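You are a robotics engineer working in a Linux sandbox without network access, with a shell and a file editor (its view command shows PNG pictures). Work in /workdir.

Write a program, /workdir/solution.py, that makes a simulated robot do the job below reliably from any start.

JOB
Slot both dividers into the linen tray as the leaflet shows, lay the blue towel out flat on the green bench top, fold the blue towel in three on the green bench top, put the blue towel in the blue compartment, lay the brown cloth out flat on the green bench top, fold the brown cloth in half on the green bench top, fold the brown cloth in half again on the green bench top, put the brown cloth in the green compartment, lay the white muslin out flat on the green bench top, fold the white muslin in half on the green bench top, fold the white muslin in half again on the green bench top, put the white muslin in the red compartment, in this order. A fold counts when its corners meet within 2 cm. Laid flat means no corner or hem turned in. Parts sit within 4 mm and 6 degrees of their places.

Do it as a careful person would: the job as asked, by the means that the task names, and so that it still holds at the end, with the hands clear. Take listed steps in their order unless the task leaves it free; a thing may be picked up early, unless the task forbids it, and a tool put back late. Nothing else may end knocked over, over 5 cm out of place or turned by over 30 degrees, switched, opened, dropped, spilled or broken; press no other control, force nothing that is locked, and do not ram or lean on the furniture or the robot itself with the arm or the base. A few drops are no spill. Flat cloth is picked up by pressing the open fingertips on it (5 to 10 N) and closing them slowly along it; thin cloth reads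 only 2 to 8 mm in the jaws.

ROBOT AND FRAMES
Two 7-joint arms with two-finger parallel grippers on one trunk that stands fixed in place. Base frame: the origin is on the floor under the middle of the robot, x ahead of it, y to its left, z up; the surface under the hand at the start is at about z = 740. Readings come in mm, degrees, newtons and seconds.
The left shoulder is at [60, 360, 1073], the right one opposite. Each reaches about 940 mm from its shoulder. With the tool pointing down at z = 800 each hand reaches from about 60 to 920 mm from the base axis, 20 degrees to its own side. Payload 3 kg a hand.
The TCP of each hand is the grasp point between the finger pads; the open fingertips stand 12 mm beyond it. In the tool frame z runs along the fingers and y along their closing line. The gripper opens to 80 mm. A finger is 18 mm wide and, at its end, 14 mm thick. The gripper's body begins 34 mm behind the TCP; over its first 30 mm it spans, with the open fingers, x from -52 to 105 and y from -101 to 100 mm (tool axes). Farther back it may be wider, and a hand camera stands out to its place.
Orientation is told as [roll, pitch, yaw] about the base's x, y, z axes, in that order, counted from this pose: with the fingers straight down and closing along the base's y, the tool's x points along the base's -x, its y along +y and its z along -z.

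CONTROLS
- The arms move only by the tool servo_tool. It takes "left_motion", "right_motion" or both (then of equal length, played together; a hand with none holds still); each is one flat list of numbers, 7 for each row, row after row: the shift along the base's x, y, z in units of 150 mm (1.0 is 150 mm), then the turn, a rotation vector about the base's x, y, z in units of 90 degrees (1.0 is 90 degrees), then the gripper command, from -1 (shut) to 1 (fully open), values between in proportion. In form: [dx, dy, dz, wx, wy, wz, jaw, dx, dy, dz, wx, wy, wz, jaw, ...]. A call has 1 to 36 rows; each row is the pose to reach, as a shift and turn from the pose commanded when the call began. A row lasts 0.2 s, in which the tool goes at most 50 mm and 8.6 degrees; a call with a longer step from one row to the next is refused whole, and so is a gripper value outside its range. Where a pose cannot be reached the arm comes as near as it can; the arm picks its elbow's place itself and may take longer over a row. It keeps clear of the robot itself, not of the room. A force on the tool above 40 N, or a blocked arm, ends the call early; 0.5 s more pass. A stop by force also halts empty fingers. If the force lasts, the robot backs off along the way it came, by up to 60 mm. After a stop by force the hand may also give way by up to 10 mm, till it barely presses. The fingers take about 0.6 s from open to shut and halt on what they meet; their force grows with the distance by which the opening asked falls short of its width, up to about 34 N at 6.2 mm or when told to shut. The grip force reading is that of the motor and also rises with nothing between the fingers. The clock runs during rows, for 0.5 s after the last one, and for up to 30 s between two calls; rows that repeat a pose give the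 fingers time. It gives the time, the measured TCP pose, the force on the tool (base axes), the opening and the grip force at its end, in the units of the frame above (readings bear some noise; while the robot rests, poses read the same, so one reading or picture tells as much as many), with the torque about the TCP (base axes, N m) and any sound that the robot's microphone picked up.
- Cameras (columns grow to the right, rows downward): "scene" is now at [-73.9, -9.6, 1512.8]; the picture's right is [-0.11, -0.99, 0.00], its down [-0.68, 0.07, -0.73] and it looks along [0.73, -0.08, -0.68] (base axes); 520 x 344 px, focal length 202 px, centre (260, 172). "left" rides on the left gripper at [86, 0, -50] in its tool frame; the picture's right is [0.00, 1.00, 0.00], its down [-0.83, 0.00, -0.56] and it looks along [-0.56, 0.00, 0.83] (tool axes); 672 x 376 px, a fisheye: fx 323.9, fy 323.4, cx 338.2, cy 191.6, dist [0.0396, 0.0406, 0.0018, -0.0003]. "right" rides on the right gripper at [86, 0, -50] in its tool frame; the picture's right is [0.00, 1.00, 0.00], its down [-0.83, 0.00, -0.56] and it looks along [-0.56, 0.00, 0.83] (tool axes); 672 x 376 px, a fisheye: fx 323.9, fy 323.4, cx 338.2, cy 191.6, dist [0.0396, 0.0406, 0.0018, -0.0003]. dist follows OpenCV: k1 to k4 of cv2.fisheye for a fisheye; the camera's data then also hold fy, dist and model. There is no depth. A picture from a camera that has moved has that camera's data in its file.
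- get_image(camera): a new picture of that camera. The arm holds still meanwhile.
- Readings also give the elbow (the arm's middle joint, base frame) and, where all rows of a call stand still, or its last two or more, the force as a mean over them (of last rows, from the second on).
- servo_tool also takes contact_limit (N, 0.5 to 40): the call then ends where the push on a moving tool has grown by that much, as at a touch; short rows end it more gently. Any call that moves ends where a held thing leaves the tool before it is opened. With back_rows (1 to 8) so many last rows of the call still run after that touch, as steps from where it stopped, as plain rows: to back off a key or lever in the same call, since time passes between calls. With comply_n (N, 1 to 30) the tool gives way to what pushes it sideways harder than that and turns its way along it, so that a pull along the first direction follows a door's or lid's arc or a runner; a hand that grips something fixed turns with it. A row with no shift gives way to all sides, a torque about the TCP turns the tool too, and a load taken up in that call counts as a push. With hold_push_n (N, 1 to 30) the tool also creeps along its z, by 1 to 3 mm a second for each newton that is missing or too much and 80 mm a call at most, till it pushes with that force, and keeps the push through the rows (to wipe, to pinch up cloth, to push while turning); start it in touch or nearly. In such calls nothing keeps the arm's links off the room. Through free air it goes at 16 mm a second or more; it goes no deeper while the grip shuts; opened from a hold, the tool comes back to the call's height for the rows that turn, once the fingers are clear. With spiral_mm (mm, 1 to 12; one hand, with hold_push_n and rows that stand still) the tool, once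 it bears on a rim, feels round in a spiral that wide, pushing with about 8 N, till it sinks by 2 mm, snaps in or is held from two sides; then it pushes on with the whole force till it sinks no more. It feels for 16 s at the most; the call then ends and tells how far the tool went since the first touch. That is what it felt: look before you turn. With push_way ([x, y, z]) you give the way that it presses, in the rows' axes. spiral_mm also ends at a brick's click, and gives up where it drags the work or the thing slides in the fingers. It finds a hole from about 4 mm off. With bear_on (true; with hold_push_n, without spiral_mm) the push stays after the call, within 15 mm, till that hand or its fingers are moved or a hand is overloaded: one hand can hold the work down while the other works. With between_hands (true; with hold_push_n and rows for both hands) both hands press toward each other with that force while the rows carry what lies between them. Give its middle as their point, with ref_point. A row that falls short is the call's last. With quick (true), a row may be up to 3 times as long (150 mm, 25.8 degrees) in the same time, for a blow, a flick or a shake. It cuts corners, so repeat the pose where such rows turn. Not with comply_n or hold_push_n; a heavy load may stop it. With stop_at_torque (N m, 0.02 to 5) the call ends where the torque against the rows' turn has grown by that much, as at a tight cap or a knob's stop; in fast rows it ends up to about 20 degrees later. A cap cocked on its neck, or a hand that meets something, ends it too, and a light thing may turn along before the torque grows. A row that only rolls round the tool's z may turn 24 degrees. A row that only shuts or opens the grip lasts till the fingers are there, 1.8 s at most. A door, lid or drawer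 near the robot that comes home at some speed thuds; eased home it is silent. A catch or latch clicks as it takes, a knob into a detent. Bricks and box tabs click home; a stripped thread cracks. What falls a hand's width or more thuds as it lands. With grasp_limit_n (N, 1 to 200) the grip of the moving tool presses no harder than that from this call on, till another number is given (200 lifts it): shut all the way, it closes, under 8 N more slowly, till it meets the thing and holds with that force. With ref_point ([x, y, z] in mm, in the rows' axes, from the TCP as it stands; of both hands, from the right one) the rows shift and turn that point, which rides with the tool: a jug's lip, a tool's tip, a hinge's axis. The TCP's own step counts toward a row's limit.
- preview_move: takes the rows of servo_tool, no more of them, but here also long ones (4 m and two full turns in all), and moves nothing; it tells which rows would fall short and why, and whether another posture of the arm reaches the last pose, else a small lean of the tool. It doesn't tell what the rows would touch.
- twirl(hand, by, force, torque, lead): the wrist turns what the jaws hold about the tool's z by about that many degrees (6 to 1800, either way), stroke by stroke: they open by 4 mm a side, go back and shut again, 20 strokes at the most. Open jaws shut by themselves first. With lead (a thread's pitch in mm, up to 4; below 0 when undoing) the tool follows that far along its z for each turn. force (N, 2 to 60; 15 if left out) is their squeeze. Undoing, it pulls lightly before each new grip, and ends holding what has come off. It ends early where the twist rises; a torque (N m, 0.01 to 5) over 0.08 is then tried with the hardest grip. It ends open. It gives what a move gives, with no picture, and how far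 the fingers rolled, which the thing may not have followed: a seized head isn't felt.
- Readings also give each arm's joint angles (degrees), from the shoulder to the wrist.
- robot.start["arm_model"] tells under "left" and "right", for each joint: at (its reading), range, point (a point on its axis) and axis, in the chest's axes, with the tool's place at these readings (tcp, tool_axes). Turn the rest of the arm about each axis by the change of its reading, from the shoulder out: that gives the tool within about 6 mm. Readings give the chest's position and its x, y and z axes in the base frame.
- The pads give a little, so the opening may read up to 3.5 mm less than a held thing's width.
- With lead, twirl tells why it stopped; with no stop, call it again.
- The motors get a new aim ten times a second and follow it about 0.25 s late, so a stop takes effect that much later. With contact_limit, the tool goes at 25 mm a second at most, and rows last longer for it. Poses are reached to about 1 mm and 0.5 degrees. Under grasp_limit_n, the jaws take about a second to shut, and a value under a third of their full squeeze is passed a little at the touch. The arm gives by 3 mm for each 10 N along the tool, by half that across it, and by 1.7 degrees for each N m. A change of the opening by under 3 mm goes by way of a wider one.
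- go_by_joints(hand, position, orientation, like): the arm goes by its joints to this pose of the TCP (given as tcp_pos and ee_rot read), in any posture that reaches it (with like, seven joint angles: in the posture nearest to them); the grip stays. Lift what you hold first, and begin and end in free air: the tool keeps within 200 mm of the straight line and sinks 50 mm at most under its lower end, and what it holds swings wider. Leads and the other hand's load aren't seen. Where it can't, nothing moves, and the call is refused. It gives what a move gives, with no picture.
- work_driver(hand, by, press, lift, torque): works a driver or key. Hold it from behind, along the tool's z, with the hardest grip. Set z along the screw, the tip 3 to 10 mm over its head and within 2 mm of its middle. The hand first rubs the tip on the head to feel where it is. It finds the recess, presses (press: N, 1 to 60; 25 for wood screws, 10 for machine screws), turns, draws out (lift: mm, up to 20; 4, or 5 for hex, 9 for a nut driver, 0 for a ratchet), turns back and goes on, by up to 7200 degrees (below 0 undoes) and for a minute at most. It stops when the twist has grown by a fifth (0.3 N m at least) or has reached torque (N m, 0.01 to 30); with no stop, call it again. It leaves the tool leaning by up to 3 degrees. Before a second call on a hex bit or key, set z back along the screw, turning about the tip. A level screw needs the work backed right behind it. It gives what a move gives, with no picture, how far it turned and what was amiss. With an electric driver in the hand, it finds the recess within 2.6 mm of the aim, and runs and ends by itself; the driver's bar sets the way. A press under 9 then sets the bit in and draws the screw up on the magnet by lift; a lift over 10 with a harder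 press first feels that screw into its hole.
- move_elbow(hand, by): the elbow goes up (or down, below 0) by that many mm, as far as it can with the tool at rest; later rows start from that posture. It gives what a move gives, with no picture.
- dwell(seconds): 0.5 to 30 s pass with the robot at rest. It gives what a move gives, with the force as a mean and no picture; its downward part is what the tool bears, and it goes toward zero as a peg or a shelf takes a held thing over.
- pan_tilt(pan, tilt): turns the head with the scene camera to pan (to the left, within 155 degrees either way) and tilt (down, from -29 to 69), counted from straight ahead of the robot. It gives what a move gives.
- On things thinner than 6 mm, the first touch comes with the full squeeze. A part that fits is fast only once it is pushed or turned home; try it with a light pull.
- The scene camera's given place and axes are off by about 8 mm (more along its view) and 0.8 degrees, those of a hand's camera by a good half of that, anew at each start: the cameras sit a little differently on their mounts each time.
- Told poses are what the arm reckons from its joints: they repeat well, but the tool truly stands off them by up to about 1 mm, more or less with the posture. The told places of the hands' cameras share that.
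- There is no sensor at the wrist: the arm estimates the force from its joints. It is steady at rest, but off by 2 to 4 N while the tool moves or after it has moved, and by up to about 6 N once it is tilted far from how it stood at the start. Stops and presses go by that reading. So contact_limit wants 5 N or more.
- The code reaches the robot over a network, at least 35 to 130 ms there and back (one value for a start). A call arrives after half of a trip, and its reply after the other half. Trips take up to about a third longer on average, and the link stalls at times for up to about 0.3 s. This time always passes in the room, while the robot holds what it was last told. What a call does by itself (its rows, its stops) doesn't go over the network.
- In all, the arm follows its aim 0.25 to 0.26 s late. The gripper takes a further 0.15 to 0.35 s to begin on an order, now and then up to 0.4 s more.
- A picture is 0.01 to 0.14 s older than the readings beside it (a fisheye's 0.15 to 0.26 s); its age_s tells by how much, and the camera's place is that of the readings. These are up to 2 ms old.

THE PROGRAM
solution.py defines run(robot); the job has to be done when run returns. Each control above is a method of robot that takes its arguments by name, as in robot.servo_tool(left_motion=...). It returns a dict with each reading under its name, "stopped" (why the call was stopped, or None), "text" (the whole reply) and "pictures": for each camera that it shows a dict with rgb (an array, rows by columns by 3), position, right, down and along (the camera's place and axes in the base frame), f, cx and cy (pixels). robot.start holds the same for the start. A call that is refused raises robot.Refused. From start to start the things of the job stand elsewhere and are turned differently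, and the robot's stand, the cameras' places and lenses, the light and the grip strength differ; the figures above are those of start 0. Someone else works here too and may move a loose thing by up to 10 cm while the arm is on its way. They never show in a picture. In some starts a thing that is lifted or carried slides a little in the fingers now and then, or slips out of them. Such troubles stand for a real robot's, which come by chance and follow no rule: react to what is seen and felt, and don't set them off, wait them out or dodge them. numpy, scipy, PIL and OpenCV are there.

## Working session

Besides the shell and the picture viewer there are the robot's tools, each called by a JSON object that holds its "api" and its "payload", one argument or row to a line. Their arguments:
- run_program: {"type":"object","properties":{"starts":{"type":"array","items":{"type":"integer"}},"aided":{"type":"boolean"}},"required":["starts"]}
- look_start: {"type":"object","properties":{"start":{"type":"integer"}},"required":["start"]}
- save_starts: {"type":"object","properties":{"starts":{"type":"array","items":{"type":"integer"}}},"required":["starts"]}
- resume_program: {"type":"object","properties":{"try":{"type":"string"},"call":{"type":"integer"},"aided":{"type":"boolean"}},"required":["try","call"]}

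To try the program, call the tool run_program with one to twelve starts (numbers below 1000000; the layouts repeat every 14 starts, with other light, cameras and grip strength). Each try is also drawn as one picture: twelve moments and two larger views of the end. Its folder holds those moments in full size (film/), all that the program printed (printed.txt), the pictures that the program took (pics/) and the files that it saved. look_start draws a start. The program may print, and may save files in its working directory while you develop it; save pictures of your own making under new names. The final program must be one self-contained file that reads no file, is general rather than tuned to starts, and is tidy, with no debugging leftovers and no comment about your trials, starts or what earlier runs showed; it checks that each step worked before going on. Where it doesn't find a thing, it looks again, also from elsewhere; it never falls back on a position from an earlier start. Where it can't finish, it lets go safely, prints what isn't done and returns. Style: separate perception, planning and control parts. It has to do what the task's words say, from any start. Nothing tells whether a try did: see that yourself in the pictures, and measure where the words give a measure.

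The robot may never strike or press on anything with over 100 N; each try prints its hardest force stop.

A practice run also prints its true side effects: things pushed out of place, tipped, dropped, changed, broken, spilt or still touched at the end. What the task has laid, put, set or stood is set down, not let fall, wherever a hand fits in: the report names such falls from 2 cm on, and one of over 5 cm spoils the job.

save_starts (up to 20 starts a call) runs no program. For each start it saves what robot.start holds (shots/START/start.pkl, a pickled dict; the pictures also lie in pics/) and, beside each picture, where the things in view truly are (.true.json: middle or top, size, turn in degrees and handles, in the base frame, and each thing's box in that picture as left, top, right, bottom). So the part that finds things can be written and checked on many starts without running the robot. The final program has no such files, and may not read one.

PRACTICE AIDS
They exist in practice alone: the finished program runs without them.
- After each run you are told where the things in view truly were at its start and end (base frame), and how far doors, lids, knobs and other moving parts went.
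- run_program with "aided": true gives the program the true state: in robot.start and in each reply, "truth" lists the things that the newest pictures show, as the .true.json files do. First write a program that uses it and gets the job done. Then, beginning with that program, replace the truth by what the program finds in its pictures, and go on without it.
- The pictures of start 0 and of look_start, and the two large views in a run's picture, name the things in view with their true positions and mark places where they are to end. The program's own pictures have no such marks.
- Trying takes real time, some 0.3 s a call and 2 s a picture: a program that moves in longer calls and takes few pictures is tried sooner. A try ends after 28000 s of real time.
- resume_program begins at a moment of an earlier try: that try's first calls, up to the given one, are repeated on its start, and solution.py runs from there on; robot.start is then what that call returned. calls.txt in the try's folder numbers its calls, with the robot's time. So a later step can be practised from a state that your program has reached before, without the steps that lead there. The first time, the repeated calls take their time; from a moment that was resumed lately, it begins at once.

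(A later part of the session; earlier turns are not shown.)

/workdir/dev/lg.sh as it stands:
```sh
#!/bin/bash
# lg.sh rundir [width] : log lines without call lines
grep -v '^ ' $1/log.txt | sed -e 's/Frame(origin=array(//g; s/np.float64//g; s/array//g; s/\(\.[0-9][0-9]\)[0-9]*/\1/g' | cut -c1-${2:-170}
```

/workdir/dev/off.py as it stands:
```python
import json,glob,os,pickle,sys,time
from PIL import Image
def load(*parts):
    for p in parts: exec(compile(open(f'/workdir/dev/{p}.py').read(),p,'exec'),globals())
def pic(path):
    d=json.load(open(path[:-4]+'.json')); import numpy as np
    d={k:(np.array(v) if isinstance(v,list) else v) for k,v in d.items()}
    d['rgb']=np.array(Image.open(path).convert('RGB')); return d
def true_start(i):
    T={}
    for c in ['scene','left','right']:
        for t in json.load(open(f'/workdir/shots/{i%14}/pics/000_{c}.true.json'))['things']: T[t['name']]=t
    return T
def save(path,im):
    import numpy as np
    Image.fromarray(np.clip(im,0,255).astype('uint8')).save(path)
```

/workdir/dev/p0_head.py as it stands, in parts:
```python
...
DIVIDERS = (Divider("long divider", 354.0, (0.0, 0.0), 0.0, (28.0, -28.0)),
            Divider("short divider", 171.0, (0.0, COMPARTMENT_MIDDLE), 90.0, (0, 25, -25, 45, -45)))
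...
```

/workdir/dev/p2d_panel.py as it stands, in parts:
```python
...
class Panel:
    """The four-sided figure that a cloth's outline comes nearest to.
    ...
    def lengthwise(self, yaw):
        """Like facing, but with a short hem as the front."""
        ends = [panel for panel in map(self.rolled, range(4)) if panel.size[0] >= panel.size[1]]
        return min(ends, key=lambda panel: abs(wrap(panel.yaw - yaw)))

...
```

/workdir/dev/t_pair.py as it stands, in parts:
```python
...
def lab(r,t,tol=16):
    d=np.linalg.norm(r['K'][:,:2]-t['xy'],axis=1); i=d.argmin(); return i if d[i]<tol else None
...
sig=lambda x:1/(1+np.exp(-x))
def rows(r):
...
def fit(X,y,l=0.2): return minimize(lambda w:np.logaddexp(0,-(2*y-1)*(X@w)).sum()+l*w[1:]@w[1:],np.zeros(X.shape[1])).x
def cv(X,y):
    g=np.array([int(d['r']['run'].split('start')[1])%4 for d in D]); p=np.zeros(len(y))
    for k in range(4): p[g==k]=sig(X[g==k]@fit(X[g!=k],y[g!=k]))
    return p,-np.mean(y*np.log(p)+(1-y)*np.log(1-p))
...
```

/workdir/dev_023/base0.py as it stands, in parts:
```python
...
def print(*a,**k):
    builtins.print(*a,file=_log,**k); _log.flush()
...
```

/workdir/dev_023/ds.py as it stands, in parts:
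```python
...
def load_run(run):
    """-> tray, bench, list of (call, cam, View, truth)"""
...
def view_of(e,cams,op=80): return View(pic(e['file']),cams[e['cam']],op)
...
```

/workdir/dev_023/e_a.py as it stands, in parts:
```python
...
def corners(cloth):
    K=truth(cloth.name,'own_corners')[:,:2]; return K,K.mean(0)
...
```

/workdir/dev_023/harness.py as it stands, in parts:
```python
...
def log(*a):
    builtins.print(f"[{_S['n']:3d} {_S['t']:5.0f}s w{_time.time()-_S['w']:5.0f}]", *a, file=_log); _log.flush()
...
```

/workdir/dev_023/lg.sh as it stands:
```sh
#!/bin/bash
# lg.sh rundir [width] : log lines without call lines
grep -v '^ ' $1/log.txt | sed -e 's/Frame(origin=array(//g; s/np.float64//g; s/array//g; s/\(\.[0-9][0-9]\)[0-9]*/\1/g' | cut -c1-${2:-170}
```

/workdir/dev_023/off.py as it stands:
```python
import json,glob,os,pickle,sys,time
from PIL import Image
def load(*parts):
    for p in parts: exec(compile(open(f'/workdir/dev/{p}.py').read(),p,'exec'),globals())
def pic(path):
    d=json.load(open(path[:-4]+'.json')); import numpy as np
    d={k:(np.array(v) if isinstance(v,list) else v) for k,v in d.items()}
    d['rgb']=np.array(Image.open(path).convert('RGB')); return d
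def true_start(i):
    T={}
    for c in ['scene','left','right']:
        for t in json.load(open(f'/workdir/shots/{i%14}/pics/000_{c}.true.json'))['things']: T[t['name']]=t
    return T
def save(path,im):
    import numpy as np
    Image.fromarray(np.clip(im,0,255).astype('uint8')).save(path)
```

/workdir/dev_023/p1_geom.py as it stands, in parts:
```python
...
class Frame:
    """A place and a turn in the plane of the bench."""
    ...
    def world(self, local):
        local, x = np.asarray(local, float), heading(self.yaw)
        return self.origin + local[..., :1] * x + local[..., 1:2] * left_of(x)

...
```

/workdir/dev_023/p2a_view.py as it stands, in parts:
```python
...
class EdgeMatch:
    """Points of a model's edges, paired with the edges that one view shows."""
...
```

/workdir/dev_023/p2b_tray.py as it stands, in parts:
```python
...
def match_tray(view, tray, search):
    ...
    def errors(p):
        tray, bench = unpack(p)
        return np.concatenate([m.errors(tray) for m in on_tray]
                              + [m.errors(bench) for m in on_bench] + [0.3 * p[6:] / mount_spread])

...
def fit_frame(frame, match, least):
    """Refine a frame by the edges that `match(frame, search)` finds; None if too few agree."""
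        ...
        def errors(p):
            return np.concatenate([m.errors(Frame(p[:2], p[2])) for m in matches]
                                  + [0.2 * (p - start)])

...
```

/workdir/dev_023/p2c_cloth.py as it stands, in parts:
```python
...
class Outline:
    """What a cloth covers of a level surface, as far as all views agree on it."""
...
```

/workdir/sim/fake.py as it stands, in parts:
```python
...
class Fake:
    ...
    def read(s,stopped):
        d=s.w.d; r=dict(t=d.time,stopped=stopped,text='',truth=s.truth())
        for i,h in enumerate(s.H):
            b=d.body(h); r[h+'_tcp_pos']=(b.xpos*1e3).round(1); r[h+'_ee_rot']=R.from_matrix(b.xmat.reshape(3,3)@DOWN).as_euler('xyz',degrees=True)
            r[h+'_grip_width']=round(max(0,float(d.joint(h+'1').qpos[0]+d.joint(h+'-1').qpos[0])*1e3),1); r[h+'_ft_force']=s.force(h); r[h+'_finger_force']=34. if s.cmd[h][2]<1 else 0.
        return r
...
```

```bash
cd /workdir; cat > dev/t_pair2.py <<'E'
exec(open('/workdir/dev/t_pair.py').read().split("if __name__")[0])
# refit tip odds
TD=[(r,t) for r in R if r['open']<0.9 for t in r['tips'] if t['angle']<145]
KN=(42,60,88,110,150)
def tf(t): return [np.interp(t['angle'],KN,np.eye(5)[k]) for k in range(5)]+[min(t['bluntness'],6),np.log(12*t['mottle']+0.25),np.log1p(t['parallax'])]
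X=np.array([tf(t) for r,t in TD]); y=np.array([lab(*d) is not None for d in TD],float); wt=fit(X,y,0.05); print('tip',wt.round(2),np.mean(np.logaddexp(0,-(2*y-1)*(X@wt))))
odds=lambda t:np.dot(tf(t),wt)
D=[d for r in R if r['open']<0.94 for d in rows(r)]
L=lambda o:np.log(sig(o))
F=dict(one=lambda d:1,logc=lambda d:L(d['oa'])+L(d['ob']),nominal=lambda d:np.exp(-(d['miss']/14)**2-(max(d['bulge'],d['notch'])/22)**2),bulge=lambda d:np.log1p(d['bulge']/15),between=lambda d:d['bet'],long=lambda d:max(d['ch']-d['S'][0],0)/20,share=lambda d:d['share'])
for keys in (list(F),[k for k in F if k!='share']):
  X=np.array([[F[k](d) for k in keys] for d in D]); y=np.array([d['hem'] for d in D],float)
  print(dict(zip(keys,fit(X,y).round(2).tolist()))); p,ll=cv(X,y); print(ll)
  for lo,hi in ((0,.42),(.42,.6),(.6,.8),(.8,.94)):
        S={}
        for d,q in zip(D,p):
            if lo<=d['r']['open']<hi: S.setdefault(id(d['r']),[]).append((q,d['hem'],d['diag']))
        B=[max(v) for v in S.values()]; print(lo,hi,len(S),'any',np.mean([any(x[1] for x in v) for v in S.values()]).round(2),'top',np.mean(B,0).round(2))
E
python3 dev/t_pair2.py
cat > dev/t_flat.py <<'E'
exec(open('/workdir/dev/ds.py').read()); load('p0_head','p1_geom','p2a_view','p2b_tray','p2c_cloth','p2d_panel')
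R=[r for f in sorted(glob.glob('/workdir/ds/*.pkl')) for r in pickle.load(open(f,'rb'))]
np.set_printoptions(precision=0,suppress=True,linewidth=200)
class O:
    box=Outline.box
for r in sorted(R,key=lambda r:-r['open']):
    if r['open']<0.9 or r['K'][:,0].min()<545: continue
    o=O(); o.rim=r['rim']; q=Panel.fit(o).lengthwise(0); K=r['K']
    d=np.linalg.norm(K[None,:,:2]-q.corners[:,None],axis=2); i=d.argmin(1)
    print(r['run'],r['call'],r['colour'],r['open'],'%.2f'%r['area'],q.sides,'gap',q.gaps,'wav %.0f'%q.waviness,'true off',d.min(1),'z',K[i,2]-741,r['top'])
E
python3 dev/t_flat.py
```

```text
tip [ 5.27  3.16  2.51  0.66 -1.18 -0.41 -0.78 -0.54] 0.47745644850739316
{'one': -0.1, 'logc': 0.96, 'nominal': 1.26, 'bulge': -0.22, 'between': -2.82, 'long': -3.17, 'share': 1.79}
0.2841365327841715
0 0.42 236 any 0.67 top [0.33 0.42 0.05]
0.42 0.6 66 any 0.79 top [0.54 0.58 0.09]
0.6 0.8 30 any 0.9 top [0.66 0.63 0.  ]
0.8 0.94 54 any 0.91 top [0.79 0.85 0.  ]
{'one': 0.82, 'logc': 0.99, 'nominal': 2.2, 'bulge': -0.32, 'between': -2.99, 'long': -3.11}
0.2870895783550149
0 0.42 236 any 0.67 top [0.38 0.41 0.05]
0.42 0.6 66 any 0.79 top [0.55 0.58 0.09]
0.6 0.8 30 any 0.9 top [0.63 0.63 0.  ]
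0.8 0.94 54 any 0.91 top [0.76 0.85 0.  ]
023_start8 213 brown 0.99 0.96 [269. 278. 272. 271.] gap [ 5.  3. 18.  7.] wav 12 true off [ 2.  3. 30.  4.] z [ 3.  0. 25.  0.] 766.0
015_start6 205 brown 0.98 0.95 [273. 268. 266. 274.] gap [9. 5. 5. 3.] wav 4 true off [5. 3. 4. 4.] z [0. 0. 0. 0.] 750.0
023_start8 184 brown 0.98 0.97 [273. 278. 272. 271.] gap [ 5.  6. 17.  7.] wav 10 true off [ 4.  4. 29.  4.] z [ 4.  0. 25.  0.] 766.0
023_start8 245 brown 0.98 0.97 [273. 277. 270. 273.] gap [ 4.  3. 16.  7.] wav 9 true off [ 0.  4. 28.  1.] z [ 2.  0. 25.  0.] 766.0
023_start8 277 brown 0.98 0.98 [274. 277. 271. 275.] gap [ 4.  4. 17.  7.] wav 10 true off [ 2.  4. 28.  5.] z [ 2.  0. 25.  0.] 766.0
015_start2 123 blue 0.97 0.97 [293. 395. 298. 413.] gap [10.  2.  5.  7.] wav 9 true off [9. 6. 4. 6.] z [0. 0. 2. 0.] 750.0
015_start2 131 blue 0.97 0.97 [290. 403. 300. 409.] gap [7. 2. 9. 6.] wav 7 true off [4. 2. 9. 4.] z [0. 0. 2. 0.] 752.0
015_start3 159 blue 0.97 0.96 [283. 401. 302. 407.] gap [ 2.  8.  5. 20.] wav 13 true off [ 7.  3.  3. 16.] z [0. 8. 0. 0.] 758.0
015_start3 167 blue 0.97 0.95 [287. 405. 296. 401.] gap [ 5. 11.  9.  8.] wav 8 true off [5. 7. 6. 6.] z [ 0. 11.  0.  0.] 760.0
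015_start5 86 brown 0.97 0.96 [268. 275. 273. 275.] gap [10. 19. 13.  8.] wav 12 true off [ 5. 12. 20.  3.] z [ 0. 12. 18.  0.] 759.0
015_start5 109 brown 0.97 0.96 [270. 275. 275. 272.] gap [10. 10. 18. 14.] wav 12 true off [ 5.  5. 14. 21.] z [ 0.  0. 12. 17.] 759.0
015_start5 125 brown 0.97 0.96 [271. 277. 274. 272.] gap [13. 11. 16. 16.] wav 11 true off [ 9.  7. 13. 20.] z [ 0.  0. 11. 17.] 758.0
015_start6 189 brown 0.97 1.05 [262. 362. 311. 370.] gap [ 1.  6. 98.  7.] wav 98 true off [  8.   1. 100. 111.] z [0. 1. 0. 0.] 749.0
023_start10 289 white 0.97 0.98 [269. 271. 279. 280.] gap [ 8.  7. 11.  7.] wav 6 true off [ 7.  5. 18.  9.] z [ 3. 12. 12.  3.] 756.0
023_start6 162 brown 0.97 0.96 [267. 276. 269. 276.] gap [5. 6. 7. 9.] wav 6 true off [ 3.  2.  4. 10.] z [6. 1. 0. 0.] 749.0
023_start7 197 brown 0.97 0.96 [276. 274. 270. 273.] gap [ 8.  7.  5. 18.] wav 13 true off [ 6.  6.  5. 32.] z [2. 5. 0. 2.] 753.0
023_start8 146 brown 0.97 0.96 [267. 275. 272. 274.] gap [ 5. 16.  8.  6.] wav 12 true off [ 3. 19. 10.  5.] z [ 1. 25.  0.  0.] 766.0
015_start10 105 brown 0.96 0.95 [275. 271. 267. 271.] gap [ 8.  9. 10.  9.] wav 6 true off [ 4. 10.  9.  7.] z [0. 3. 2. 9.] 751.0
015_start10 113 brown 0.96 0.96 [274. 274. 270. 273.] gap [11.  7.  6.  7.] wav 6 true off [10.  4.  9.  8.] z [9. 0. 4. 6.] 750.0
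015_start11 107 brown 0.96 0.95 [273. 272. 266. 273.] gap [10.  6.  5.  8.] wav 17 true off [5. 4. 6. 9.] z [0. 4. 8. 4.] 751.0
015_start11 138 brown 0.96 1.06 [290. 374. 220. 379.] gap [ 12.  21.   2. 101.] wav 107 true off [ 14.  15. 107. 114.] z [6. 0. 4. 7.] 754.0
015_start3 151 blue 0.96 0.94 [282. 410. 288. 407.] gap [ 3. 14.  7.  6.] wav 11 true off [5. 7. 3. 4.] z [ 0. 14.  1.  0.] 761.0
015_start5 117 brown 0.96 0.95 [267. 276. 270. 276.] gap [14. 10.  9. 16.] wav 9 true off [20.  5.  3. 12.] z [17.  0.  0. 11.] 758.0
015_start6 75 brown 0.96 1.06 [276. 399. 231. 398.] gap [  3.  14. 122.   5.] wav 113 true off [  3.  12. 130. 128.] z [0. 0. 0. 0.] 752.0
015_start6 98 brown 0.96 1.05 [257. 358. 315. 366.] gap [ 1.  4. 94.  7.] wav 93 true off [  9.   5.  95. 108.] z [0. 0. 0. 0.] 750.0
015_start6 129 brown 0.96 1.06 [312. 365. 261. 361.] gap [92.  6.  4.  7.] wav 92 true off [ 93. 106.   8.   5.] z [0. 0. 0. 0.] 750.0
015_start6 137 brown 0.96 1.06 [278. 397. 225. 402.] gap [  6.  13. 120.   4.] wav 114 true off [  4.   9. 130. 130.] z [0. 0. 0. 0.] 750.0
015_start6 159 brown 0.96 1.05 [316. 363. 258. 359.] gap [93.  7.  4.  5.] wav 91 true off [ 94. 106.  10.   5.] z [0. 0. 0. 2.] 751.0
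015_start6 167 brown 0.96 1.05 [276. 393. 235. 400.] gap [  6.  11. 119.   3.] wav 122 true off [  5.   8. 126. 127.] z [0. 1. 0. 0.] 751.0
015_start9 112 brown 0.96 0.95 [273. 272. 266. 268.] gap [8. 9. 2. 4.] wav 8 true off [ 6.  6. 13.  4.] z [0. 0. 0. 1.] 753.0
023_start10 201 white 0.96 0.97 [261. 278. 281. 279.] gap [ 7. 13. 11. 10.] wav 8 true off [ 7. 11. 17. 11.] z [ 0. 14. 12.  3.] 755.0
023_start6 203 brown 0.96 0.96 [269. 276. 266. 275.] gap [ 5.  6.  4. 10.] wav 7 true off [ 2.  3.  2. 12.] z [8. 0. 0. 0.] 749.0
023_start8 154 brown 0.96 0.95 [270. 272. 268. 270.] gap [ 6.  6. 15.  7.] wav 10 true off [ 4.  4. 24.  5.] z [ 0.  0. 25.  0.] 766.0
015_start11 169 brown 0.95 0.95 [272. 275. 267. 271.] gap [14.  6.  6.  9.] wav 17 true off [9. 5. 6. 9.] z [0. 4. 7. 7.] 756.0
015_start11 185 brown 0.95 0.95 [271. 270. 270. 273.] gap [16.  5.  4. 11.] wav 10 true off [11.  5.  5. 10.] z [0. 4. 9. 8.] 757.0
015_start5 78 brown 0.95 0.95 [273. 269. 269. 277.] gap [ 9.  9. 21. 13.] wav 19 true off [ 4.  5. 29. 21.] z [ 0.  0.  0. 18.] 759.0
015_start6 67 brown 0.95 1.05 [278. 359. 271. 359.] gap [94.  2.  2.  8.] wav 92 true off [95. 96.  4.  6.] z [0. 0. 0. 0.] 751.0
023_start10 152 white 0.95 0.97 [261. 280. 279. 278.] gap [ 5.  9. 11.  7.] wav 7 true off [ 5.  6. 17. 10.] z [ 3. 10. 12.  3.] 756.0
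023_start10 258 white 0.95 0.98 [261. 279. 282. 281.] gap [ 8. 15. 11.  9.] wav 12 true off [13. 14. 17. 12.] z [ 0. 14. 12.  3.] 755.0
015_start11 76 brown 0.94 1.04 [292. 364. 247. 257.] gap [13. 15.  1.  7.] wav 92 true off [ 16.  13. 100.  11.] z [6. 6. 5. 6.] 753.0
015_start11 68 brown 0.93 0.93 [269. 268. 256. 276.] gap [8. 5. 4. 8.] wav 4 true off [ 6.  2.  4. 11.] z [5. 4. 8. 9.] 753.0
015_start11 130 brown 0.93 0.93 [270. 271. 254. 279.] gap [21.  5.  4.  8.] wav 14 true off [17.  4.  6. 10.] z [0. 4. 9. 5.] 760.0
015_start11 161 brown 0.93 0.92 [264. 273. 253. 276.] gap [22.  5.  4.  8.] wav 15 true off [17.  3.  6. 11.] z [0. 4. 9. 4.] 764.0
015_start5 70 brown 0.93 0.92 [251. 273. 276. 274.] gap [10. 18. 14. 13.] wav 14 true off [ 4. 16. 20.  7.] z [ 5.  3. 18.  0.] 759.0
015_start6 90 brown 0.93 0.92 [255. 278. 266. 268.] gap [ 4.  4. 10.  5.] wav 6 true off [ 3. 15.  8.  2.] z [0. 0. 0. 0.] 754.0
023_start5 224 blue 0.93 0.93 [280. 396. 297. 411.] gap [25.  7. 35.  6.] wav 25 true off [38. 11. 58. 10.] z [12.  6.  3.  0.] 759.0
023_start7 156 brown 0.93 0.93 [255. 272. 268. 277.] gap [ 4.  4. 14.  9.] wav 8 true off [ 9.  3. 23.  8.] z [0. 0. 0. 0.] 755.0
023_start7 210 brown 0.93 0.93 [258. 276. 263. 276.] gap [ 9.  6. 14.  8.] wav 8 true off [ 8.  4. 22.  6.] z [0. 0. 0. 0.] 758.0
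023_start7 257 brown 0.93 0.93 [258. 275. 262. 277.] gap [15.  5. 18.  7.] wav 14 true off [14.  4. 34.  5.] z [-1.  0.  0.  1.] 762.0
015_start11 99 brown 0.92 0.92 [268. 274. 251. 276.] gap [16.  7.  5.  7.] wav 9 true off [13.  1.  6. 14.] z [0. 4. 9. 4.] 756.0
023_start7 118 brown 0.92 0.90 [254. 269. 258. 271.] gap [6. 2. 6. 5.] wav 4 true off [20.  7.  8. 13.] z [0. 3. 2. 0.] 753.0
015_start5 56 brown 0.91 1.01 [271. 329. 256. 246.] gap [ 5.  8. 11. 13.] wav 48 true off [ 2.  6. 65. 13.] z [ 0.  2.  8. 10.] 773.0
015_start5 101 brown 0.91 0.90 [265. 276. 243. 274.] gap [16. 13.  5. 15.] wav 10 true off [21.  8.  3. 13.] z [18.  0.  1. 11.] 763.0
015_start9 79 brown 0.91 0.91 [279. 260. 244. 277.] gap [ 9. 11.  3.  8.] wav 10 true off [ 5. 15. 29.  5.] z [0. 0. 0. 1.] 754.0
015_start9 87 brown 0.91 0.91 [270. 269. 241. 278.] gap [ 7. 10.  3.  7.] wav 6 true off [ 4. 12. 29.  4.] z [0. 0. 0. 1.] 754.0
023_start5 168 blue 0.91 0.92 [291. 375. 292. 411.] gap [ 5. 28. 11.  9.] wav 22 true off [ 5. 44. 16. 10.] z [ 0. 28. 22.  0.] 769.0
023_start5 216 blue 0.91 0.91 [285. 387. 297. 402.] gap [22. 10. 33.  6.] wav 23 true off [38. 16. 55.  8.] z [12.  9.  1.  0.] 762.0
023_start7 110 brown 0.91 0.90 [256. 267. 254. 270.] gap [9. 3. 3. 5.] wav 4 true off [23.  7.  5. 12.] z [0. 3. 2. 0.] 753.0
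023_start7 102 brown 0.9 0.89 [254. 270. 249. 274.] gap [7. 3. 4. 5.] wav 3 true off [23.  4.  4. 13.] z [0. 3. 2. 0.] 753.0
023_start7 233 brown 0.9 0.89 [258. 275. 241. 276.] gap [15.  7.  5.  3.] wav 9 true off [29.  5.  8. 13.] z [0. 4. 6. 0.] 756.0
```

```bash
cd /workdir; for i in 0 2 3 4 5 6 7 8 9 11; do echo == $i; dev/lg.sh runs/023_start$i 190 | grep 'fine\|entered\|sunk\|SEATED\|SETBACK.*divider\|tray' | grep -v survey | head -30 | sed 's/w *[0-9]*\]/]/; s/centre//; s/tilt//' | cut -c1-120 > /tmp/o.txt; if grep -q SETBACK /tmp/o.txt; then cat /tmp/o.txt; fi; done | head -130
```

```text
== 0
[ 18    20s ] tray [ 757.4, -573.3]), yaw=(0.14)) {'': [756.0, -575.0, 760.0], 'yaw': -90.0, '': 0}
[ 20    22s ] fine [ 784. , -336.4]), yaw=(-2.17)) {'': [783.0, -336.0, 761.0], 'yaw': -92.0, '': 0}
[ 25    35s ] entered [ 2.6  0.3 12.4]
[ 26    36s ] sunk [ 5.4  0.2 32. ]
[ 28    41s ] SETBACK the long divider did not find its slots
[ 33    48s ] tray [ 767.3, -573.9]), yaw=(0.01)) {'': [766.0, -575.0, 760.0], 'yaw': -90.0, '': 0}
[ 37    53s ] tray [ 767.5, -573.1]), yaw=(0.05)) {'': [766.0, -575.0, 760.0], 'yaw': -90.0, '': 0}
[ 39    55s ] fine [ 812.3, -334.3]), yaw=(-2.10)) {'': [811.0, -337.0, 761.0], 'yaw': -92.0, '': 0}
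[ 44    68s ] entered [ 2.6  0.4 11.9]
[ 45    69s ] sunk [ 4.8 -0.4 19.5]
[ 47    74s ] SETBACK the long divider did not find its slots
[ 52    80s ] tray [ 777.5, -573.8]), yaw=(-0.00)) {'': [777.0, -575.0, 760.0], 'yaw': -90.0, '': 0}
[ 56    85s ] tray [ 777.5, -573.4]), yaw=(0.01)) {'': [777.0, -575.0, 760.0], 'yaw': -90.0, '': 0}
[ 58    87s ] fine [ 811.9, -337.8]), yaw=(-2.61)) {'': [812.0, -338.0, 761.0], 'yaw': -92.0, '': 0}
[ 63   101s ] entered [-0.2  0.3 -0.1]
[ 64   103s ] sunk [3.7 0.1 0. ]
[ 69   110s ] tray [ 781.8, -572.4]), yaw=(0.25)) {'': [782.0, -573.0, 760.0], 'yaw': -90.0, '': 0}
[ 69   110s ] SEATED {'': [782.0, -573.0, 767.0], 'yaw': -90.0, '': 0}
[ 74   116s ] tray [ 781.5, -573. ]), yaw=(0.24)) {'': [782.0, -573.0, 760.0], 'yaw': -90.0, '': 0}
[ 76   118s ] fine [ 917.9, -206.8]), yaw=(-86.56)) {'': [917.0, -207.0, 761.0], 'yaw': 4.0, '': 0}
[ 81   132s ] entered [0.2 0.3 0.3]
[ 82   134s ] sunk [ 0.9 -3.2  2.1]
[ 86   139s ] tray [ 781.9, -574.4]), yaw=(0.29)) {'': [782.0, -575.0, 760.0], 'yaw': -90.0, '': 0}
[ 86   139s ] SEATED {'': [781.0, -485.0, 767.0], 'yaw': 0.0, '': 0}
== 2
[ 18    19s ] tray [ 755.9, -576.1]), yaw=(-0.00)) {'': [756.0, -575.0, 760.0], 'yaw': -90.0, '': 0}
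[ 20    21s ] fine [ 786.7, -336.7]), yaw=(1.46)) {'': [787.0, -335.0, 761.0], 'yaw': -88.0, '': 0}
[ 25    35s ] entered [0.8 0.6 0.2]
[ 26    37s ] sunk [3.2 0.1 0.4]
[ 31    44s ] tray [ 758.8, -576.7]), yaw=(0.06)) {'': [759.0, -575.0, 760.0], 'yaw': -90.0, '': 0}
[ 31    44s ] SETBACK the long divider does not sit in its slots
[ 34    46s ] tray [ 758.6, -576.5]), yaw=(-0.01)) {'': [759.0, -575.0, 760.0], 'yaw': -90.0, '': 0}
[ 38    51s ] tray [ 760.4, -575.5]), yaw=(0.08)) {'': [759.0, -575.0, 760.0], 'yaw': -90.0, '': 0}
[ 40    53s ] fine None {'': [759.0, -576.0, 767.0], 'yaw': -90.0, '': 0}
[ 40    53s ] SETBACK the long divider is no longer where it was
[ 43    57s ] tray [ 759.1, -576.8]), yaw=(0.01)) {'': [759.0, -575.0, 760.0], 'yaw': -90.0, '': 0}
[ 47    62s ] tray [ 760.1, -575.8]), yaw=(0.07)) {'': [759.0, -575.0, 760.0], 'yaw': -90.0, '': 0}
[ 49    64s ] fine None {'': [759.0, -576.0, 767.0], 'yaw': -90.0, '': 0}
[ 49    64s ] SETBACK the long divider is no longer where it was
[ 52    68s ] tray [ 758.7, -576.5]), yaw=(-0.15)) {'': [759.0, -575.0, 760.0], 'yaw': -90.0, '': 0}
[ 56    73s ] tray [ 759.5, -577.1]), yaw=(0.02)) {'': [759.0, -575.0, 760.0], 'yaw': -90.0, '': 0}
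[ 58    75s ] fine None {'': [759.0, -576.0, 767.0], 'yaw': -90.0, '': 0}
[ 58    75s ] SETBACK the long divider is no longer where it was
[ 61    79s ] tray [ 758.8, -576.8]), yaw=(0.09)) {'': [759.0, -575.0, 760.0], 'yaw': -90.0, '': 0}
[ 65    84s ] tray [ 759.6, -576.1]), yaw=(0.02)) {'': [759.0, -575.0, 760.0], 'yaw': -90.0, '': 0}
[ 67    86s ] fine None {'': [759.0, -576.0, 767.0], 'yaw': -90.0, '': 0}
[ 67    86s ] SETBACK the long divider is no longer where it was
[ 70    89s ] tray [ 758.9, -576.2]), yaw=(0.09)) {'': [759.0, -575.0, 760.0], 'yaw': -90.0, '': 0}
[ 75    96s ] tray [ 759.4, -576.3]), yaw=(-0.01)) {'': [759.0, -575.0, 760.0], 'yaw': -90.0, '': 0}
[ 77    98s ] fine [ 913.9, -192.8]), yaw=(66.70)) {'': [913.0, -191.0, 761.0], 'yaw': -23.0, '': 0}
[ 82   113s ] entered [0.7 0.7 0. ]
[ 83   115s ] sunk [ 0.1 -3.   1.9]
[ 87   120s ] tray [ 758.6, -577.9]), yaw=(0.13)) {'': [759.0, -576.0, 760.0], 'yaw': -90.0, '': 0}
[ 87   120s ] SEATED {'': [760.0, -486.0, 767.0], 'yaw': 0.0, '': 0}
== 3
[ 18    19s ] tray [ 757.3, -573.8]), yaw=(0.10)) {'': [756.0, -575.0, 760.0], 'yaw': -90.0, '': 0}
[ 20    21s ] fine [ 762.6, -334. ]), yaw=(2.82)) {'': [763.0, -334.0, 761.0], 'yaw': -87.0, '': 0}
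[ 25    35s ] entered [ 0.6  0.3 -0.2]
[ 26    37s ] sunk [3.6 0.5 0.2]
[ 31    44s ] tray [ 761.8, -573.1]), yaw=(0.22)) {'': [761.0, -574.0, 760.0], 'yaw': -90.0, '': 0}
[ 31    44s ] SEATED {'': [761.0, -573.0, 767.0], 'yaw': -90.0, '': 0}
[ 36    51s ] tray [ 762. , -572.5]), yaw=(0.17)) {'': [761.0, -574.0, 760.0], 'yaw': -90.0, '': 0}
[ 38    53s ] fine [ 891.8, -216.5]), yaw=(-63.30)) {'': [890.0, -216.0, 761.0], 'yaw': 27.0, '': 0}
[ 43    67s ] entered [ 1.2 -2.6  7.9]
[ 44    68s ] sunk [ 1.  -6.3 30.8]
[ 46    73s ] SETBACK the short divider did not find its slots
[ 50    78s ] tray [ 760.5, -578.8]), yaw=(0.01)) {'': [761.0, -580.0, 760.0], 'yaw': -90.0, '': 0}
[ 55    84s ] tray [ 762.2, -579.3]), yaw=(0.10)) {'': [761.0, -580.0, 760.0], 'yaw': -90.0, '': 0}
[ 57    86s ] fine [ 720.4, -333.4]), yaw=(2.58)) {'': [720.0, -336.0, 761.0], 'yaw': -87.0, '': 0}
[ 63   103s ] entered [0.5 0.9 0.4]
[ 64   105s ] sunk [ 0.3 -3.   0.4]
[ 68   110s ] tray [ 762.1, -580.5]), yaw=(0.13)) {'': [761.0, -581.0, 760.0], 'yaw': -90.0, '': 0}
[ 68   110s ] SEATED {'': [762.0, -491.0, 767.0], 'yaw': 0.0, '': 0}
== 4
== 5
== 6
== 7
[ 18    20s ] tray [ 756.2, -574.2]), yaw=(0.08)) {'': [756.0, -575.0, 760.0], 'yaw': -90.0, '': 0}
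[ 20    22s ] fine [ 720.7, -337.5]), yaw=(-1.73)) {'': [721.0, -338.0, 761.0], 'yaw': -92.0, '': 0}
[ 25    36s ] entered [0.9 0.1 0.1]
[ 26    38s ] sunk [ 3.8 -0.3  0.9]
[ 31    45s ] tray [ 760.5, -573.1]), yaw=(0.15)) {'': [760.0, -574.0, 760.0], 'yaw': -90.0, '': 0}
[ 31    45s ] SEATED {'': [760.0, -574.0, 767.0], 'yaw': -90.0, '': 0}
[ 36    52s ] tray [ 760.8, -573.7]), yaw=(0.13)) {'': [760.0, -574.0, 760.0], 'yaw': -90.0, '': 0}
[ 38    54s ] fine [ 900.2, -172.6]), yaw=(-72.16)) {'': [899.0, -173.0, 761.0], 'yaw': 18.0, '': 0}
[ 43    69s ] entered [ 0.6 -1.   2.1]
[ 44    70s ] sunk [ 0.3 -3.9 18.8]
[ 46    76s ] SETBACK the short divider did not find its slots
[ 51    82s ] tray [ 761.3, -579.5]), yaw=(0.13)) {'': [761.0, -580.0, 760.0], 'yaw': -90.0, '': 0}
[ 56    90s ] tray [ 761.4, -580.2]), yaw=(0.11)) {'': [761.0, -580.0, 760.0], 'yaw': -90.0, '': 0}
[ 58    91s ] fine [ 722. , -336.1]), yaw=(-1.07)) {'': [722.0, -337.0, 761.0], 'yaw': 89.0, '': 0}
[ 63   106s ] entered [-0.2  0.1  1. ]
[ 64   108s ] sunk [-0.6 -2.5  0.3]
[ 68   113s ] tray [ 761.2, -579.9]), yaw=(0.12)) {'': [761.0, -581.0, 760.0], 'yaw': -90.0, '': 0}
[ 68   113s ] SEATED {'': [761.0, -490.0, 767.0], 'yaw': 0.0, '': 0}
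== 8
[ 18    19s ] tray [ 758.3, -577. ]), yaw=(0.08)) {'': [756.0, -575.0, 760.0], 'yaw': -90.0, '': 0}
[ 20    21s ] fine [ 762. , -334.1]), yaw=(1.85)) {'': [761.0, -332.0, 761.0], 'yaw': -88.0, '': 0}
[ 25    36s ] entered [1.  0.1 0.2]
[ 26    38s ] sunk [ 3.3 -0.  -0.1]
[ 31    44s ] tray [ 763. , -577.7]), yaw=(0.22)) {'': [762.0, -576.0, 760.0], 'yaw': -90.0, '': 0}
[ 31    44s ] SETBACK the long divider does not sit in its slots
[ 34    47s ] tray [ 763.1, -578. ]), yaw=(0.17)) {'': [762.0, -576.0, 760.0], 'yaw': -90.0, '': 0}
[ 39    54s ] tray [ 763.6, -577. ]), yaw=(0.16)) {'': [762.0, -576.0, 760.0], 'yaw': -90.0, '': 0}
[ 41    56s ] fine [ 918.2, -175.2]), yaw=(-62.33)) {'': [917.0, -175.0, 761.0], 'yaw': 28.0, '': 0}
[ 46    70s ] entered [ 0.4  0.3 -0.3]
[ 47    72s ] sunk [ 0.2 -3.7  7.4]
[ 49    78s ] SETBACK the short divider did not find its slots
[ 53    82s ] tray [ 763.5, -582.1]), yaw=(0.06)) {'': [762.0, -580.0, 760.0], 'yaw': -90.0, '': 0}
[ 58    89s ] tray [ 763.6, -582.4]), yaw=(0.04)) {'': [762.0, -580.0, 760.0], 'yaw': -90.0, '': 0}
[ 60    91s ] fine [ 718.9, -334.4]), yaw=(1.48)) {'': [718.0, -335.0, 761.0], 'yaw': -89.0, '': 0}
[ 66   108s ] entered [-0.5  0.8  0.1]
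[ 67   110s ] sunk [ 0.7 -2.3  0.1]
[ 71   115s ] tray [ 764.6, -585.5]), yaw=(0.13)) {'': [763.0, -584.0, 760.0], 'yaw': -90.0, '': 0}
[ 71   115s ] SEATED {'': [764.0, -493.0, 767.0], 'yaw': 0.0, '': 0}
== 9
[ 18    19s ] tray [ 756.3, -474.7]), yaw=(0.02)) {'': [756.0, -475.0, 760.0], 'yaw': -90.0, '': 0}
[ 20    21s ] fine [ 742. , -235.6]), yaw=(-2.48)) {'': [749.0, -235.0, 761.0], 'yaw': -92.0, '': 0}
[ 25    36s ] entered [-0.4 -0.1  0. ]
[ 26    37s ] sunk [ 2.9  0.4 13.3]
[ 28    42s ] SETBACK the long divider did not find its slots
[ 33    49s ] tray [ 755.7, -474.9]), yaw=(0.03)) {'': [756.0, -475.0, 760.0], 'yaw': -90.0, '': 0}
[ 37    54s ] tray [ 755.9, -474.6]), yaw=(0.02)) {'': [756.0, -475.0, 760.0], 'yaw': -90.0, '': 0}
[ 39    56s ] fine [ 778.9, -235.7]), yaw=(-2.78)) {'': [779.0, -237.0, 761.0], 'yaw': -93.0, '': 0}
[ 44    71s ] entered [-0.6  0.6  0.4]
[ 45    72s ] sunk [ 3.3 -0.2 19.6]
[ 47    78s ] SETBACK the long divider did not find its slots
[ 52    85s ] tray [ 763.9, -474.7]), yaw=(-0.00)) {'': [764.0, -475.0, 760.0], 'yaw': -90.0, '': 0}
[ 56    90s ] tray [ 764.1, -474.8]), yaw=(-0.03)) {'': [764.0, -475.0, 760.0], 'yaw': -90.0, '': 0}
```

```bash
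cd /workdir; grep '^   \. *\(2[1-9]\|4[0-7]\|59\|6[0-5]\) ' runs/023_start0/log.txt | cut -c1-210; echo; grep '^   \. *\(2[1-9]\|4[0-7]\) ' runs/023_start9/log.txt | cut -c1-210;  dev/lg.sh runs/023_start9 190 | grep 'fine\|entered\|sunk\|SEATED\|SETBACK.*divider\|GIVEUP' | tail -22| cut -c1-140; ls runs/023_start2/pics | head -20 | tr '\n' ' '; head -14 runs/023_start2/truth.txt | cut -c1-12 | tr '\n' ' '
```

```text
   .  21   24.4 9 {'quick': True} l[ 568.8  539.8 1127.8][ 0. 16. -0.] F[ 1. -0.  0.] w80.0 g0 r[ 756.  -335.7  823. ][ -0.   0. 178.] F[-0. -2. -1.] w42.1 g0 
   .  22   27.1 4 {'contact_limit': 15} r[ 756.1 -334.5  772.8][ -0.  -0. 178.] F[ 0. -1.  0.] w42.1 g0 
   .  23   28.8 1  r[ 756.  -334.6  772.9][ -0.  -0. 178.] F[ 0. -2.  0.] w9.7 g34 
   .  24   31.1 9  r[ 726.2 -574.2  835.7][  0.  -3. 180.] F[ 0. -1. -1.] w9.7 g34 
   .  25   34.8 19 {'contact_limit': 14} r[ 735.  -573.1  811.4][   0.   -3. -180.] F[-1. -1.  1.] w9.7 g34 STOP stopped in row 16 (right hand): the force on the tool changed by as much as was asked; the comman
   .  26   35.8 4 {'contact_limit': 8} r[ 734.8 -573.2  811. ][   0.   -3. -180.] F[ 0. -3.  1.] w9.7 g34 STOP stopped in row 1 (right hand): the force on the tool changed by as much as was asked; the commanded
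   .  27   38.7 8  r[ 784.5 -338.1  801.1][  0.   0. 178.] F[-0. -1. -2.] w9.7 g34 
   .  28   40.6 3 {'contact_limit': 18} r[ 784.1 -336.3  772.8][  0.  -0. 178.] F[-3. -0.  8.] w9.7 g34 
   .  29   42.8 2  l[ 568.8  539.8 1130.5][ 0. 16. -0.] F[ 2. -1. -0.] w80.0 g0 r[ 784.  -335.   770.1][  0.  -0. 178.] F[-2. -1.  0.] w39.8 g0 
   .  40   57.6 9 {'quick': True} l[ 568.6  539.8 1131. ][ 0. 16. -0.] F[ 2. -1. -0.] w80.0 g0 r[ 784.5 -333.7  823.1][ -0.   0. 178.] F[-1. -0. -1.] w41.6 g0 
   .  41   60.4 4 {'contact_limit': 15} r[ 784.5 -333.2  772.8][  0.   0. 178.] F[-1. -3.  1.] w41.6 g0 
   .  42   61.5 1  r[ 784.5 -333.2  772.9][  0.   0. 178.] F[-2. -2.  2.] w9.7 g34 
   .  43   63.9 9  r[ 736.1 -573.3  835.8][   0.   -3. -180.] F[-1. -0. -1.] w9.7 g34 
   .  44   67.5 19 {'contact_limit': 14} r[ 745.1 -572.8  810.9][   0.   -3. -180.] F[-2.  1. -0.] w9.7 g34 STOP stopped in row 16 (right hand): the force on the tool changed by as much as was asked; the comman
   .  45   69.1 4 {'contact_limit': 8} r[ 744.3 -573.6  798.5][  -0.   -2. -180.] F[ 1. -1.  1.] w9.7 g34 STOP stopped in row 3 (right hand): the force on the tool changed by as much as was asked; the commanded
   .  46   71.6 9  r[ 784.1 -335.7  801.2][  0.   0. 178.] F[-2. -2. -2.] w9.7 g34 
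   .  47   73.5 3 {'contact_limit': 18} r[ 785.2 -336.8  772.5][  0.   0. 178.] F[-3. -2. 12.] w9.7 g34 
   .  59   89.9 9 {'quick': True} l[ 567.4  539.5 1134.2][ 0. 16. -0.] F[ 2.  0. -0.] w80.0 g0 r[ 784.5 -337.   823.5][ -0.   0. 178.] F[-1. -2. -1.] w41.6 g0 
   .  60   92.7 4 {'contact_limit': 15} r[ 783.9 -336.   773.4][  0.   0. 177.] F[ 0. -1.  0.] w41.6 g0 
   .  61   94.3 1  r[ 783.8 -335.9  773.1][  0.  -0. 177.] F[-1. -2. -1.] w9.7 g34 
   .  62   96.8 9  r[ 746.9 -573.6  836. ][  -0.   -3. -180.] F[-0. -1. -2.] w9.7 g34 
   .  63  101.3 20 {'contact_limit': 14} r[ 752.3 -573.1  798.9][   0.    0. -180.] F[-0. -2. -1.] w9.7 g34 
   .  64  103.1 3 {'contact_limit': 8} r[ 753.2 -573.3  779. ][   0.    0. -180.] F[ 0. -0.  1.] w9.7 g34 STOP stopped in row 3 (right hand): the force on the tool changed by as much as was asked; the commanded
   .  65  104.3 1  r[ 751.9 -573.5  778.9][   0.    0. -180.] F[ 0. -1.  0.] w35.6 g0 

   .  21   24.2 9 {'quick': True} l[ 568.6  540.2 1128. ][ 0. 16. -0.] F[-1.  1. -0.] w80.0 g0 r[ 714.1 -234.3  823. ][  0.  -0. 178.] F[2. 2. 0.] w42.0 g0 
   .  22   27.0 4 {'contact_limit': 15} r[ 714.  -234.6  772.9][  0.  -0. 178.] F[0. 2. 2.] w42.0 g0 
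   .  23   28.7 1  r[ 714.  -234.6  772.8][  0.  -0. 178.] F[0. 2. 2.] w9.7 g31 
   .  24   31.3 9  r[ 725.6 -474.7  836.1][   0.   -3. -180.] F[ 1.  0. -2.] w9.7 g31 
   .  25   35.9 20 {'contact_limit': 14} r[ 730.9 -474.8  799. ][   0.   -0. -180.] F[ 0.  0. -0.] w9.7 g31 
   .  26   37.1 3 {'contact_limit': 8} r[ 731.2 -474.3  792.3][   0.    0. -180.] F[1. 0. 2.] w9.7 g31 STOP stopped in row 2 (right hand): the force on the tool changed by as much as was asked; the commanded po
   .  27   39.6 9  r[ 742.1 -234.8  803.1][ -0.   0. 178.] F[ 0.  1. -1.] w9.7 g31 
   .  28   41.6 4 {'contact_limit': 18} r[ 742.9 -236.3  772.5][  0.  -0. 177.] F[-3.  1. 15.] w9.7 g31 
   .  29   43.1 2  l[ 568.4  540.5 1130.6][ 0. 16. -0.] F[-1.  1. -2.] w80.0 g0 r[ 741.6 -236.5  767.9][  0.  -0. 177.] F[0. 0. 0.] w39.7 g0 
   .  40   59.0 9 {'quick': True} l[ 569.3  539.7 1131.1][ 0. 16. -0.] F[-1.  2. -1.] w80.0 g0 r[ 751.  -234.7  823.7][  0.   0. 177.] F[1. 2. 1.] w41.8 g0 
   .  41   61.9 4 {'contact_limit': 15} r[ 751.4 -234.6  772.7][  0.   0. 178.] F[-1.  0.  2.] w41.8 g0 
   .  42   63.6 1  r[ 751.5 -234.7  772.9][  0.   0. 178.] F[-0.  0.  2.] w9.7 g31 
   .  43   66.8 9  r[ 725.3 -473.7  835.8][  0.  -3. 180.] F[ 1. -1. -1.] w9.7 g31 
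   .  44   71.2 19 {'contact_limit': 14} r[ 730.3 -474.   799.4][  -0.   -0. -180.] F[2. 1. 1.] w9.7 g31 
   .  45   72.3 3 {'contact_limit': 8} r[ 731.2 -474.8  798.6][  -0.    0. -180.] F[ 0.  3. -0.] w9.7 g31 STOP stopped in row 2 (right hand): the force on the tool changed by as much as was asked; the commanded
   .  46   75.5 9  r[ 741.2 -236.3  800.4][  0.   0. 178.] F[ 1.  2. -1.] w9.7 g31 
   .  47   77.5 3 {'contact_limit': 18} r[ 743.5 -235.6  772.7][  0.   0. 177.] F[-2. -2. 11.] w9.7 g30 
[ 20    21s w   39] fine [ 742. , -235.6]), yaw=(-2.48)) {'centre': [749.0, -235.0, 761.0], 'yaw': -92.0, 'tilt': 0}
[ 25    36s w   57] entered [-0.4 -0.1  0. ]
[ 26    37s w   59] sunk [ 2.9  0.4 13.3]
[ 28    42s w   68] SETBACK the long divider did not find its slots
[ 39    56s w   91] fine [ 778.9, -235.7]), yaw=(-2.78)) {'centre': [779.0, -237.0, 761.0], 'yaw': -93.0, 'tilt': 0}
[ 44    71s w  111] entered [-0.6  0.6  0.4]
[ 45    72s w  113] sunk [ 3.3 -0.2 19.6]
[ 47    78s w  122] SETBACK the long divider did not find its slots
[ 58    92s w  142] fine [ 771.5, -235.5]), yaw=(-2.65)) {'centre': [771.0, -236.0, 761.0], 'yaw': -93.0, 'tilt': 0}
[ 63   106s w  158] entered [0.4 0.4 0.5]
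[ 64   108s w  160] sunk [ 3.2  0.3 20.1]
[ 66   112s w  167] SETBACK the long divider did not find its slots
[ 77   126s w  186] fine [ 770.9, -236.9]), yaw=(-2.52)) {'centre': [771.0, -237.0, 761.0], 'yaw': -93.0, 'tilt': 0}
[ 82   141s w  204] entered [ 0.1 -0.3 -0.1]
[ 83   143s w  206] sunk [ 3.8  0.1 -0.3]
[ 88   150s w  215] SETBACK the long divider does not sit in its slots
[ 97   160s w  230] fine None {'centre': [777.0, -473.0, 767.0], 'yaw': -90.0, 'tilt': 0}
[ 97   160s w  230] SETBACK the long divider is no longer where it was
[107   173s w  248] fine [ 855.3, -101.3]), yaw=(66.79)) {'centre': [856.0, -101.0, 761.0], 'yaw': -23.0, 'tilt': 0}
[112   188s w  263] entered [ 0.4 -0.1 -0.3]
[113   190s w  265] sunk [-0.2 -2.7 -0.2]
[117   195s w  273] SEATED {'centre': [776.0, -384.0, 767.0], 'yaw': 0.0, 'tilt': 0}
000_left.json 000_left.png 000_right.json 000_right.png 000_scene.json 000_scene.png 002_left.json 002_left.png 003_right.json 003_right.png 005_left.json 005_left.png 006_right.json 006_right.png 010_left.json 010_left.png 011_right.json 011_right.png 013_left.json 013_left.png 2 left {"lon 3 right {"lo 5 left {"lon 6 right {"lo 9 left {"lon 10 right {"l 12 left {"lo 13 right {"l 16 right {"l 18 right {"l 20 right {"l 31 right {"l 34 right {"l 36 right {"l 
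```

```bash
cd /workdir; cat > dev/t_sit.py <<'E'
exec(open('/workdir/dev/ds.py').read()); load('p0_head','p1_geom','p2a_view','p2b_tray')
import re
ims=[]
for run in sorted(glob.glob('runs/023_*'))+sorted(glob.glob('runs/015_start[0-3]')):
    tray,bench,cams,es=load_run(run); E={e['call']:e for e in es}
    for m in re.finditer(r'^\[ *(\d+) [^\]]*\] (SEATED|SETBACK the (long|short) divider does not sit)',open(run+'/log.txt').read(),re.M):
        e=E[int(m.group(1))]; v=view_of(e,cams,36); t=fit_frame(Frame(np.array(e['truth']['long divider']['centre'][:2],float),0.) ,lambda f,s:match_tray(v,f,s),60)
        d=DIVIDERS[1] if abs(e['truth']['short divider']['centre'][2]-767)<2 else DIVIDERS[0]
        frame=Frame(t.world(d.place),t.yaw+d.turn); out=[]
        for side in (-1,1):
            local=np.stack([side*np.linspace(0.15,0.33,10)*d.length,np.full(10,-5.)],axis=1)
            mt=EdgeMatch(v,frame,788.,local,np.tile([0.,-1.],(10,1)),'wood','green patch' if d.turn else 'blue patch',7.0); out.append((len(mt.local),np.round(np.median(mt.errors(frame)),1) if len(mt.local) else None))
        print(run[5:],e['call'],m.group(2)[:7],d.name,out)
        if m.group(2)[:3]=='SET': ims.append(v.rgb.astype('uint8'))
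save('v/m.png',np.vstack([np.hstack(ims[:2]),np.hstack([ims[2],ims[-1]])]))
E
python3 dev/t_sit.py
```

```text
023_start0 69 SEATED long divider [(10, np.float64(-0.5)), (8, np.float64(-0.3))]
023_start0 86 SEATED short divider [(10, np.float64(-0.1)), (10, np.float64(-0.4))]
023_start1 31 SEATED long divider [(10, np.float64(-1.2)), (7, np.float64(-0.8))]
023_start1 48 SEATED short divider [(10, np.float64(-0.9)), (10, np.float64(-0.9))]
023_start10 31 SEATED long divider [(10, np.float64(-0.5)), (10, np.float64(-0.4))]
023_start10 48 SEATED short divider [(10, np.float64(-1.4)), (10, np.float64(-1.3))]
023_start11 31 SEATED long divider [(10, np.float64(-0.6)), (10, np.float64(-0.5))]
023_start11 48 SEATED short divider [(10, np.float64(-0.5)), (10, np.float64(-0.7))]
023_start2 31 SETBACK long divider [(10, np.float64(0.2)), (0, None)]
023_start2 87 SEATED short divider [(10, np.float64(0.5)), (7, np.float64(0.0))]
023_start3 31 SEATED long divider [(10, np.float64(-1.3)), (9, np.float64(-1.0))]
023_start3 68 SEATED short divider [(10, np.float64(0.0)), (10, np.float64(-0.2))]
023_start4 31 SEATED long divider [(10, np.float64(-0.3)), (8, np.float64(-0.0))]
023_start4 48 SEATED short divider [(10, np.float64(-0.9)), (10, np.float64(-0.9))]
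023_start5 31 SEATED long divider [(10, np.float64(-1.0)), (8, np.float64(-0.9))]
023_start5 48 SEATED short divider [(10, np.float64(-0.2)), (10, np.float64(-0.2))]
023_start6 31 SEATED long divider [(10, np.float64(-1.0)), (9, np.float64(-0.6))]
023_start6 48 SEATED short divider [(10, np.float64(-0.0)), (10, np.float64(0.2))]
023_start7 31 SEATED long divider [(10, np.float64(-1.1)), (10, np.float64(-0.8))]
023_start7 68 SEATED short divider [(10, np.float64(-0.5)), (10, np.float64(-1.0))]
023_start8 31 SETBACK long divider [(10, np.float64(-0.4)), (4, np.float64(-0.3))]
023_start8 71 SEATED short divider [(10, np.float64(0.2)), (10, np.float64(-0.0))]
023_start9 88 SETBACK long divider [(10, np.float64(-1.4)), (0, None)]
023_start9 117 SEATED short divider [(10, np.float64(-0.8)), (10, np.float64(-1.2))]
015_start0 31 SEATED long divider [(10, np.float64(-0.0)), (8, np.float64(0.1))]
015_start0 48 SEATED short divider [(10, np.float64(1.0)), (10, np.float64(0.5))]
015_start1 106 SEATED long divider [(10, np.float64(-0.9)), (8, np.float64(-0.5))]
015_start1 123 SEATED short divider [(10, np.float64(-1.5)), (10, np.float64(-1.5))]
015_start2 51 SETBACK long divider [(10, np.float64(0.3)), (0, None)]
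015_start2 71 SEATED short divider [(10, np.float64(0.4)), (8, np.float64(0.5))]
015_start3 71 SEATED long divider [(10, np.float64(-1.1)), (10, np.float64(-0.3))]
015_start3 109 SEATED short divider [(10, np.float64(-0.6)), (10, np.float64(-0.4))]
```

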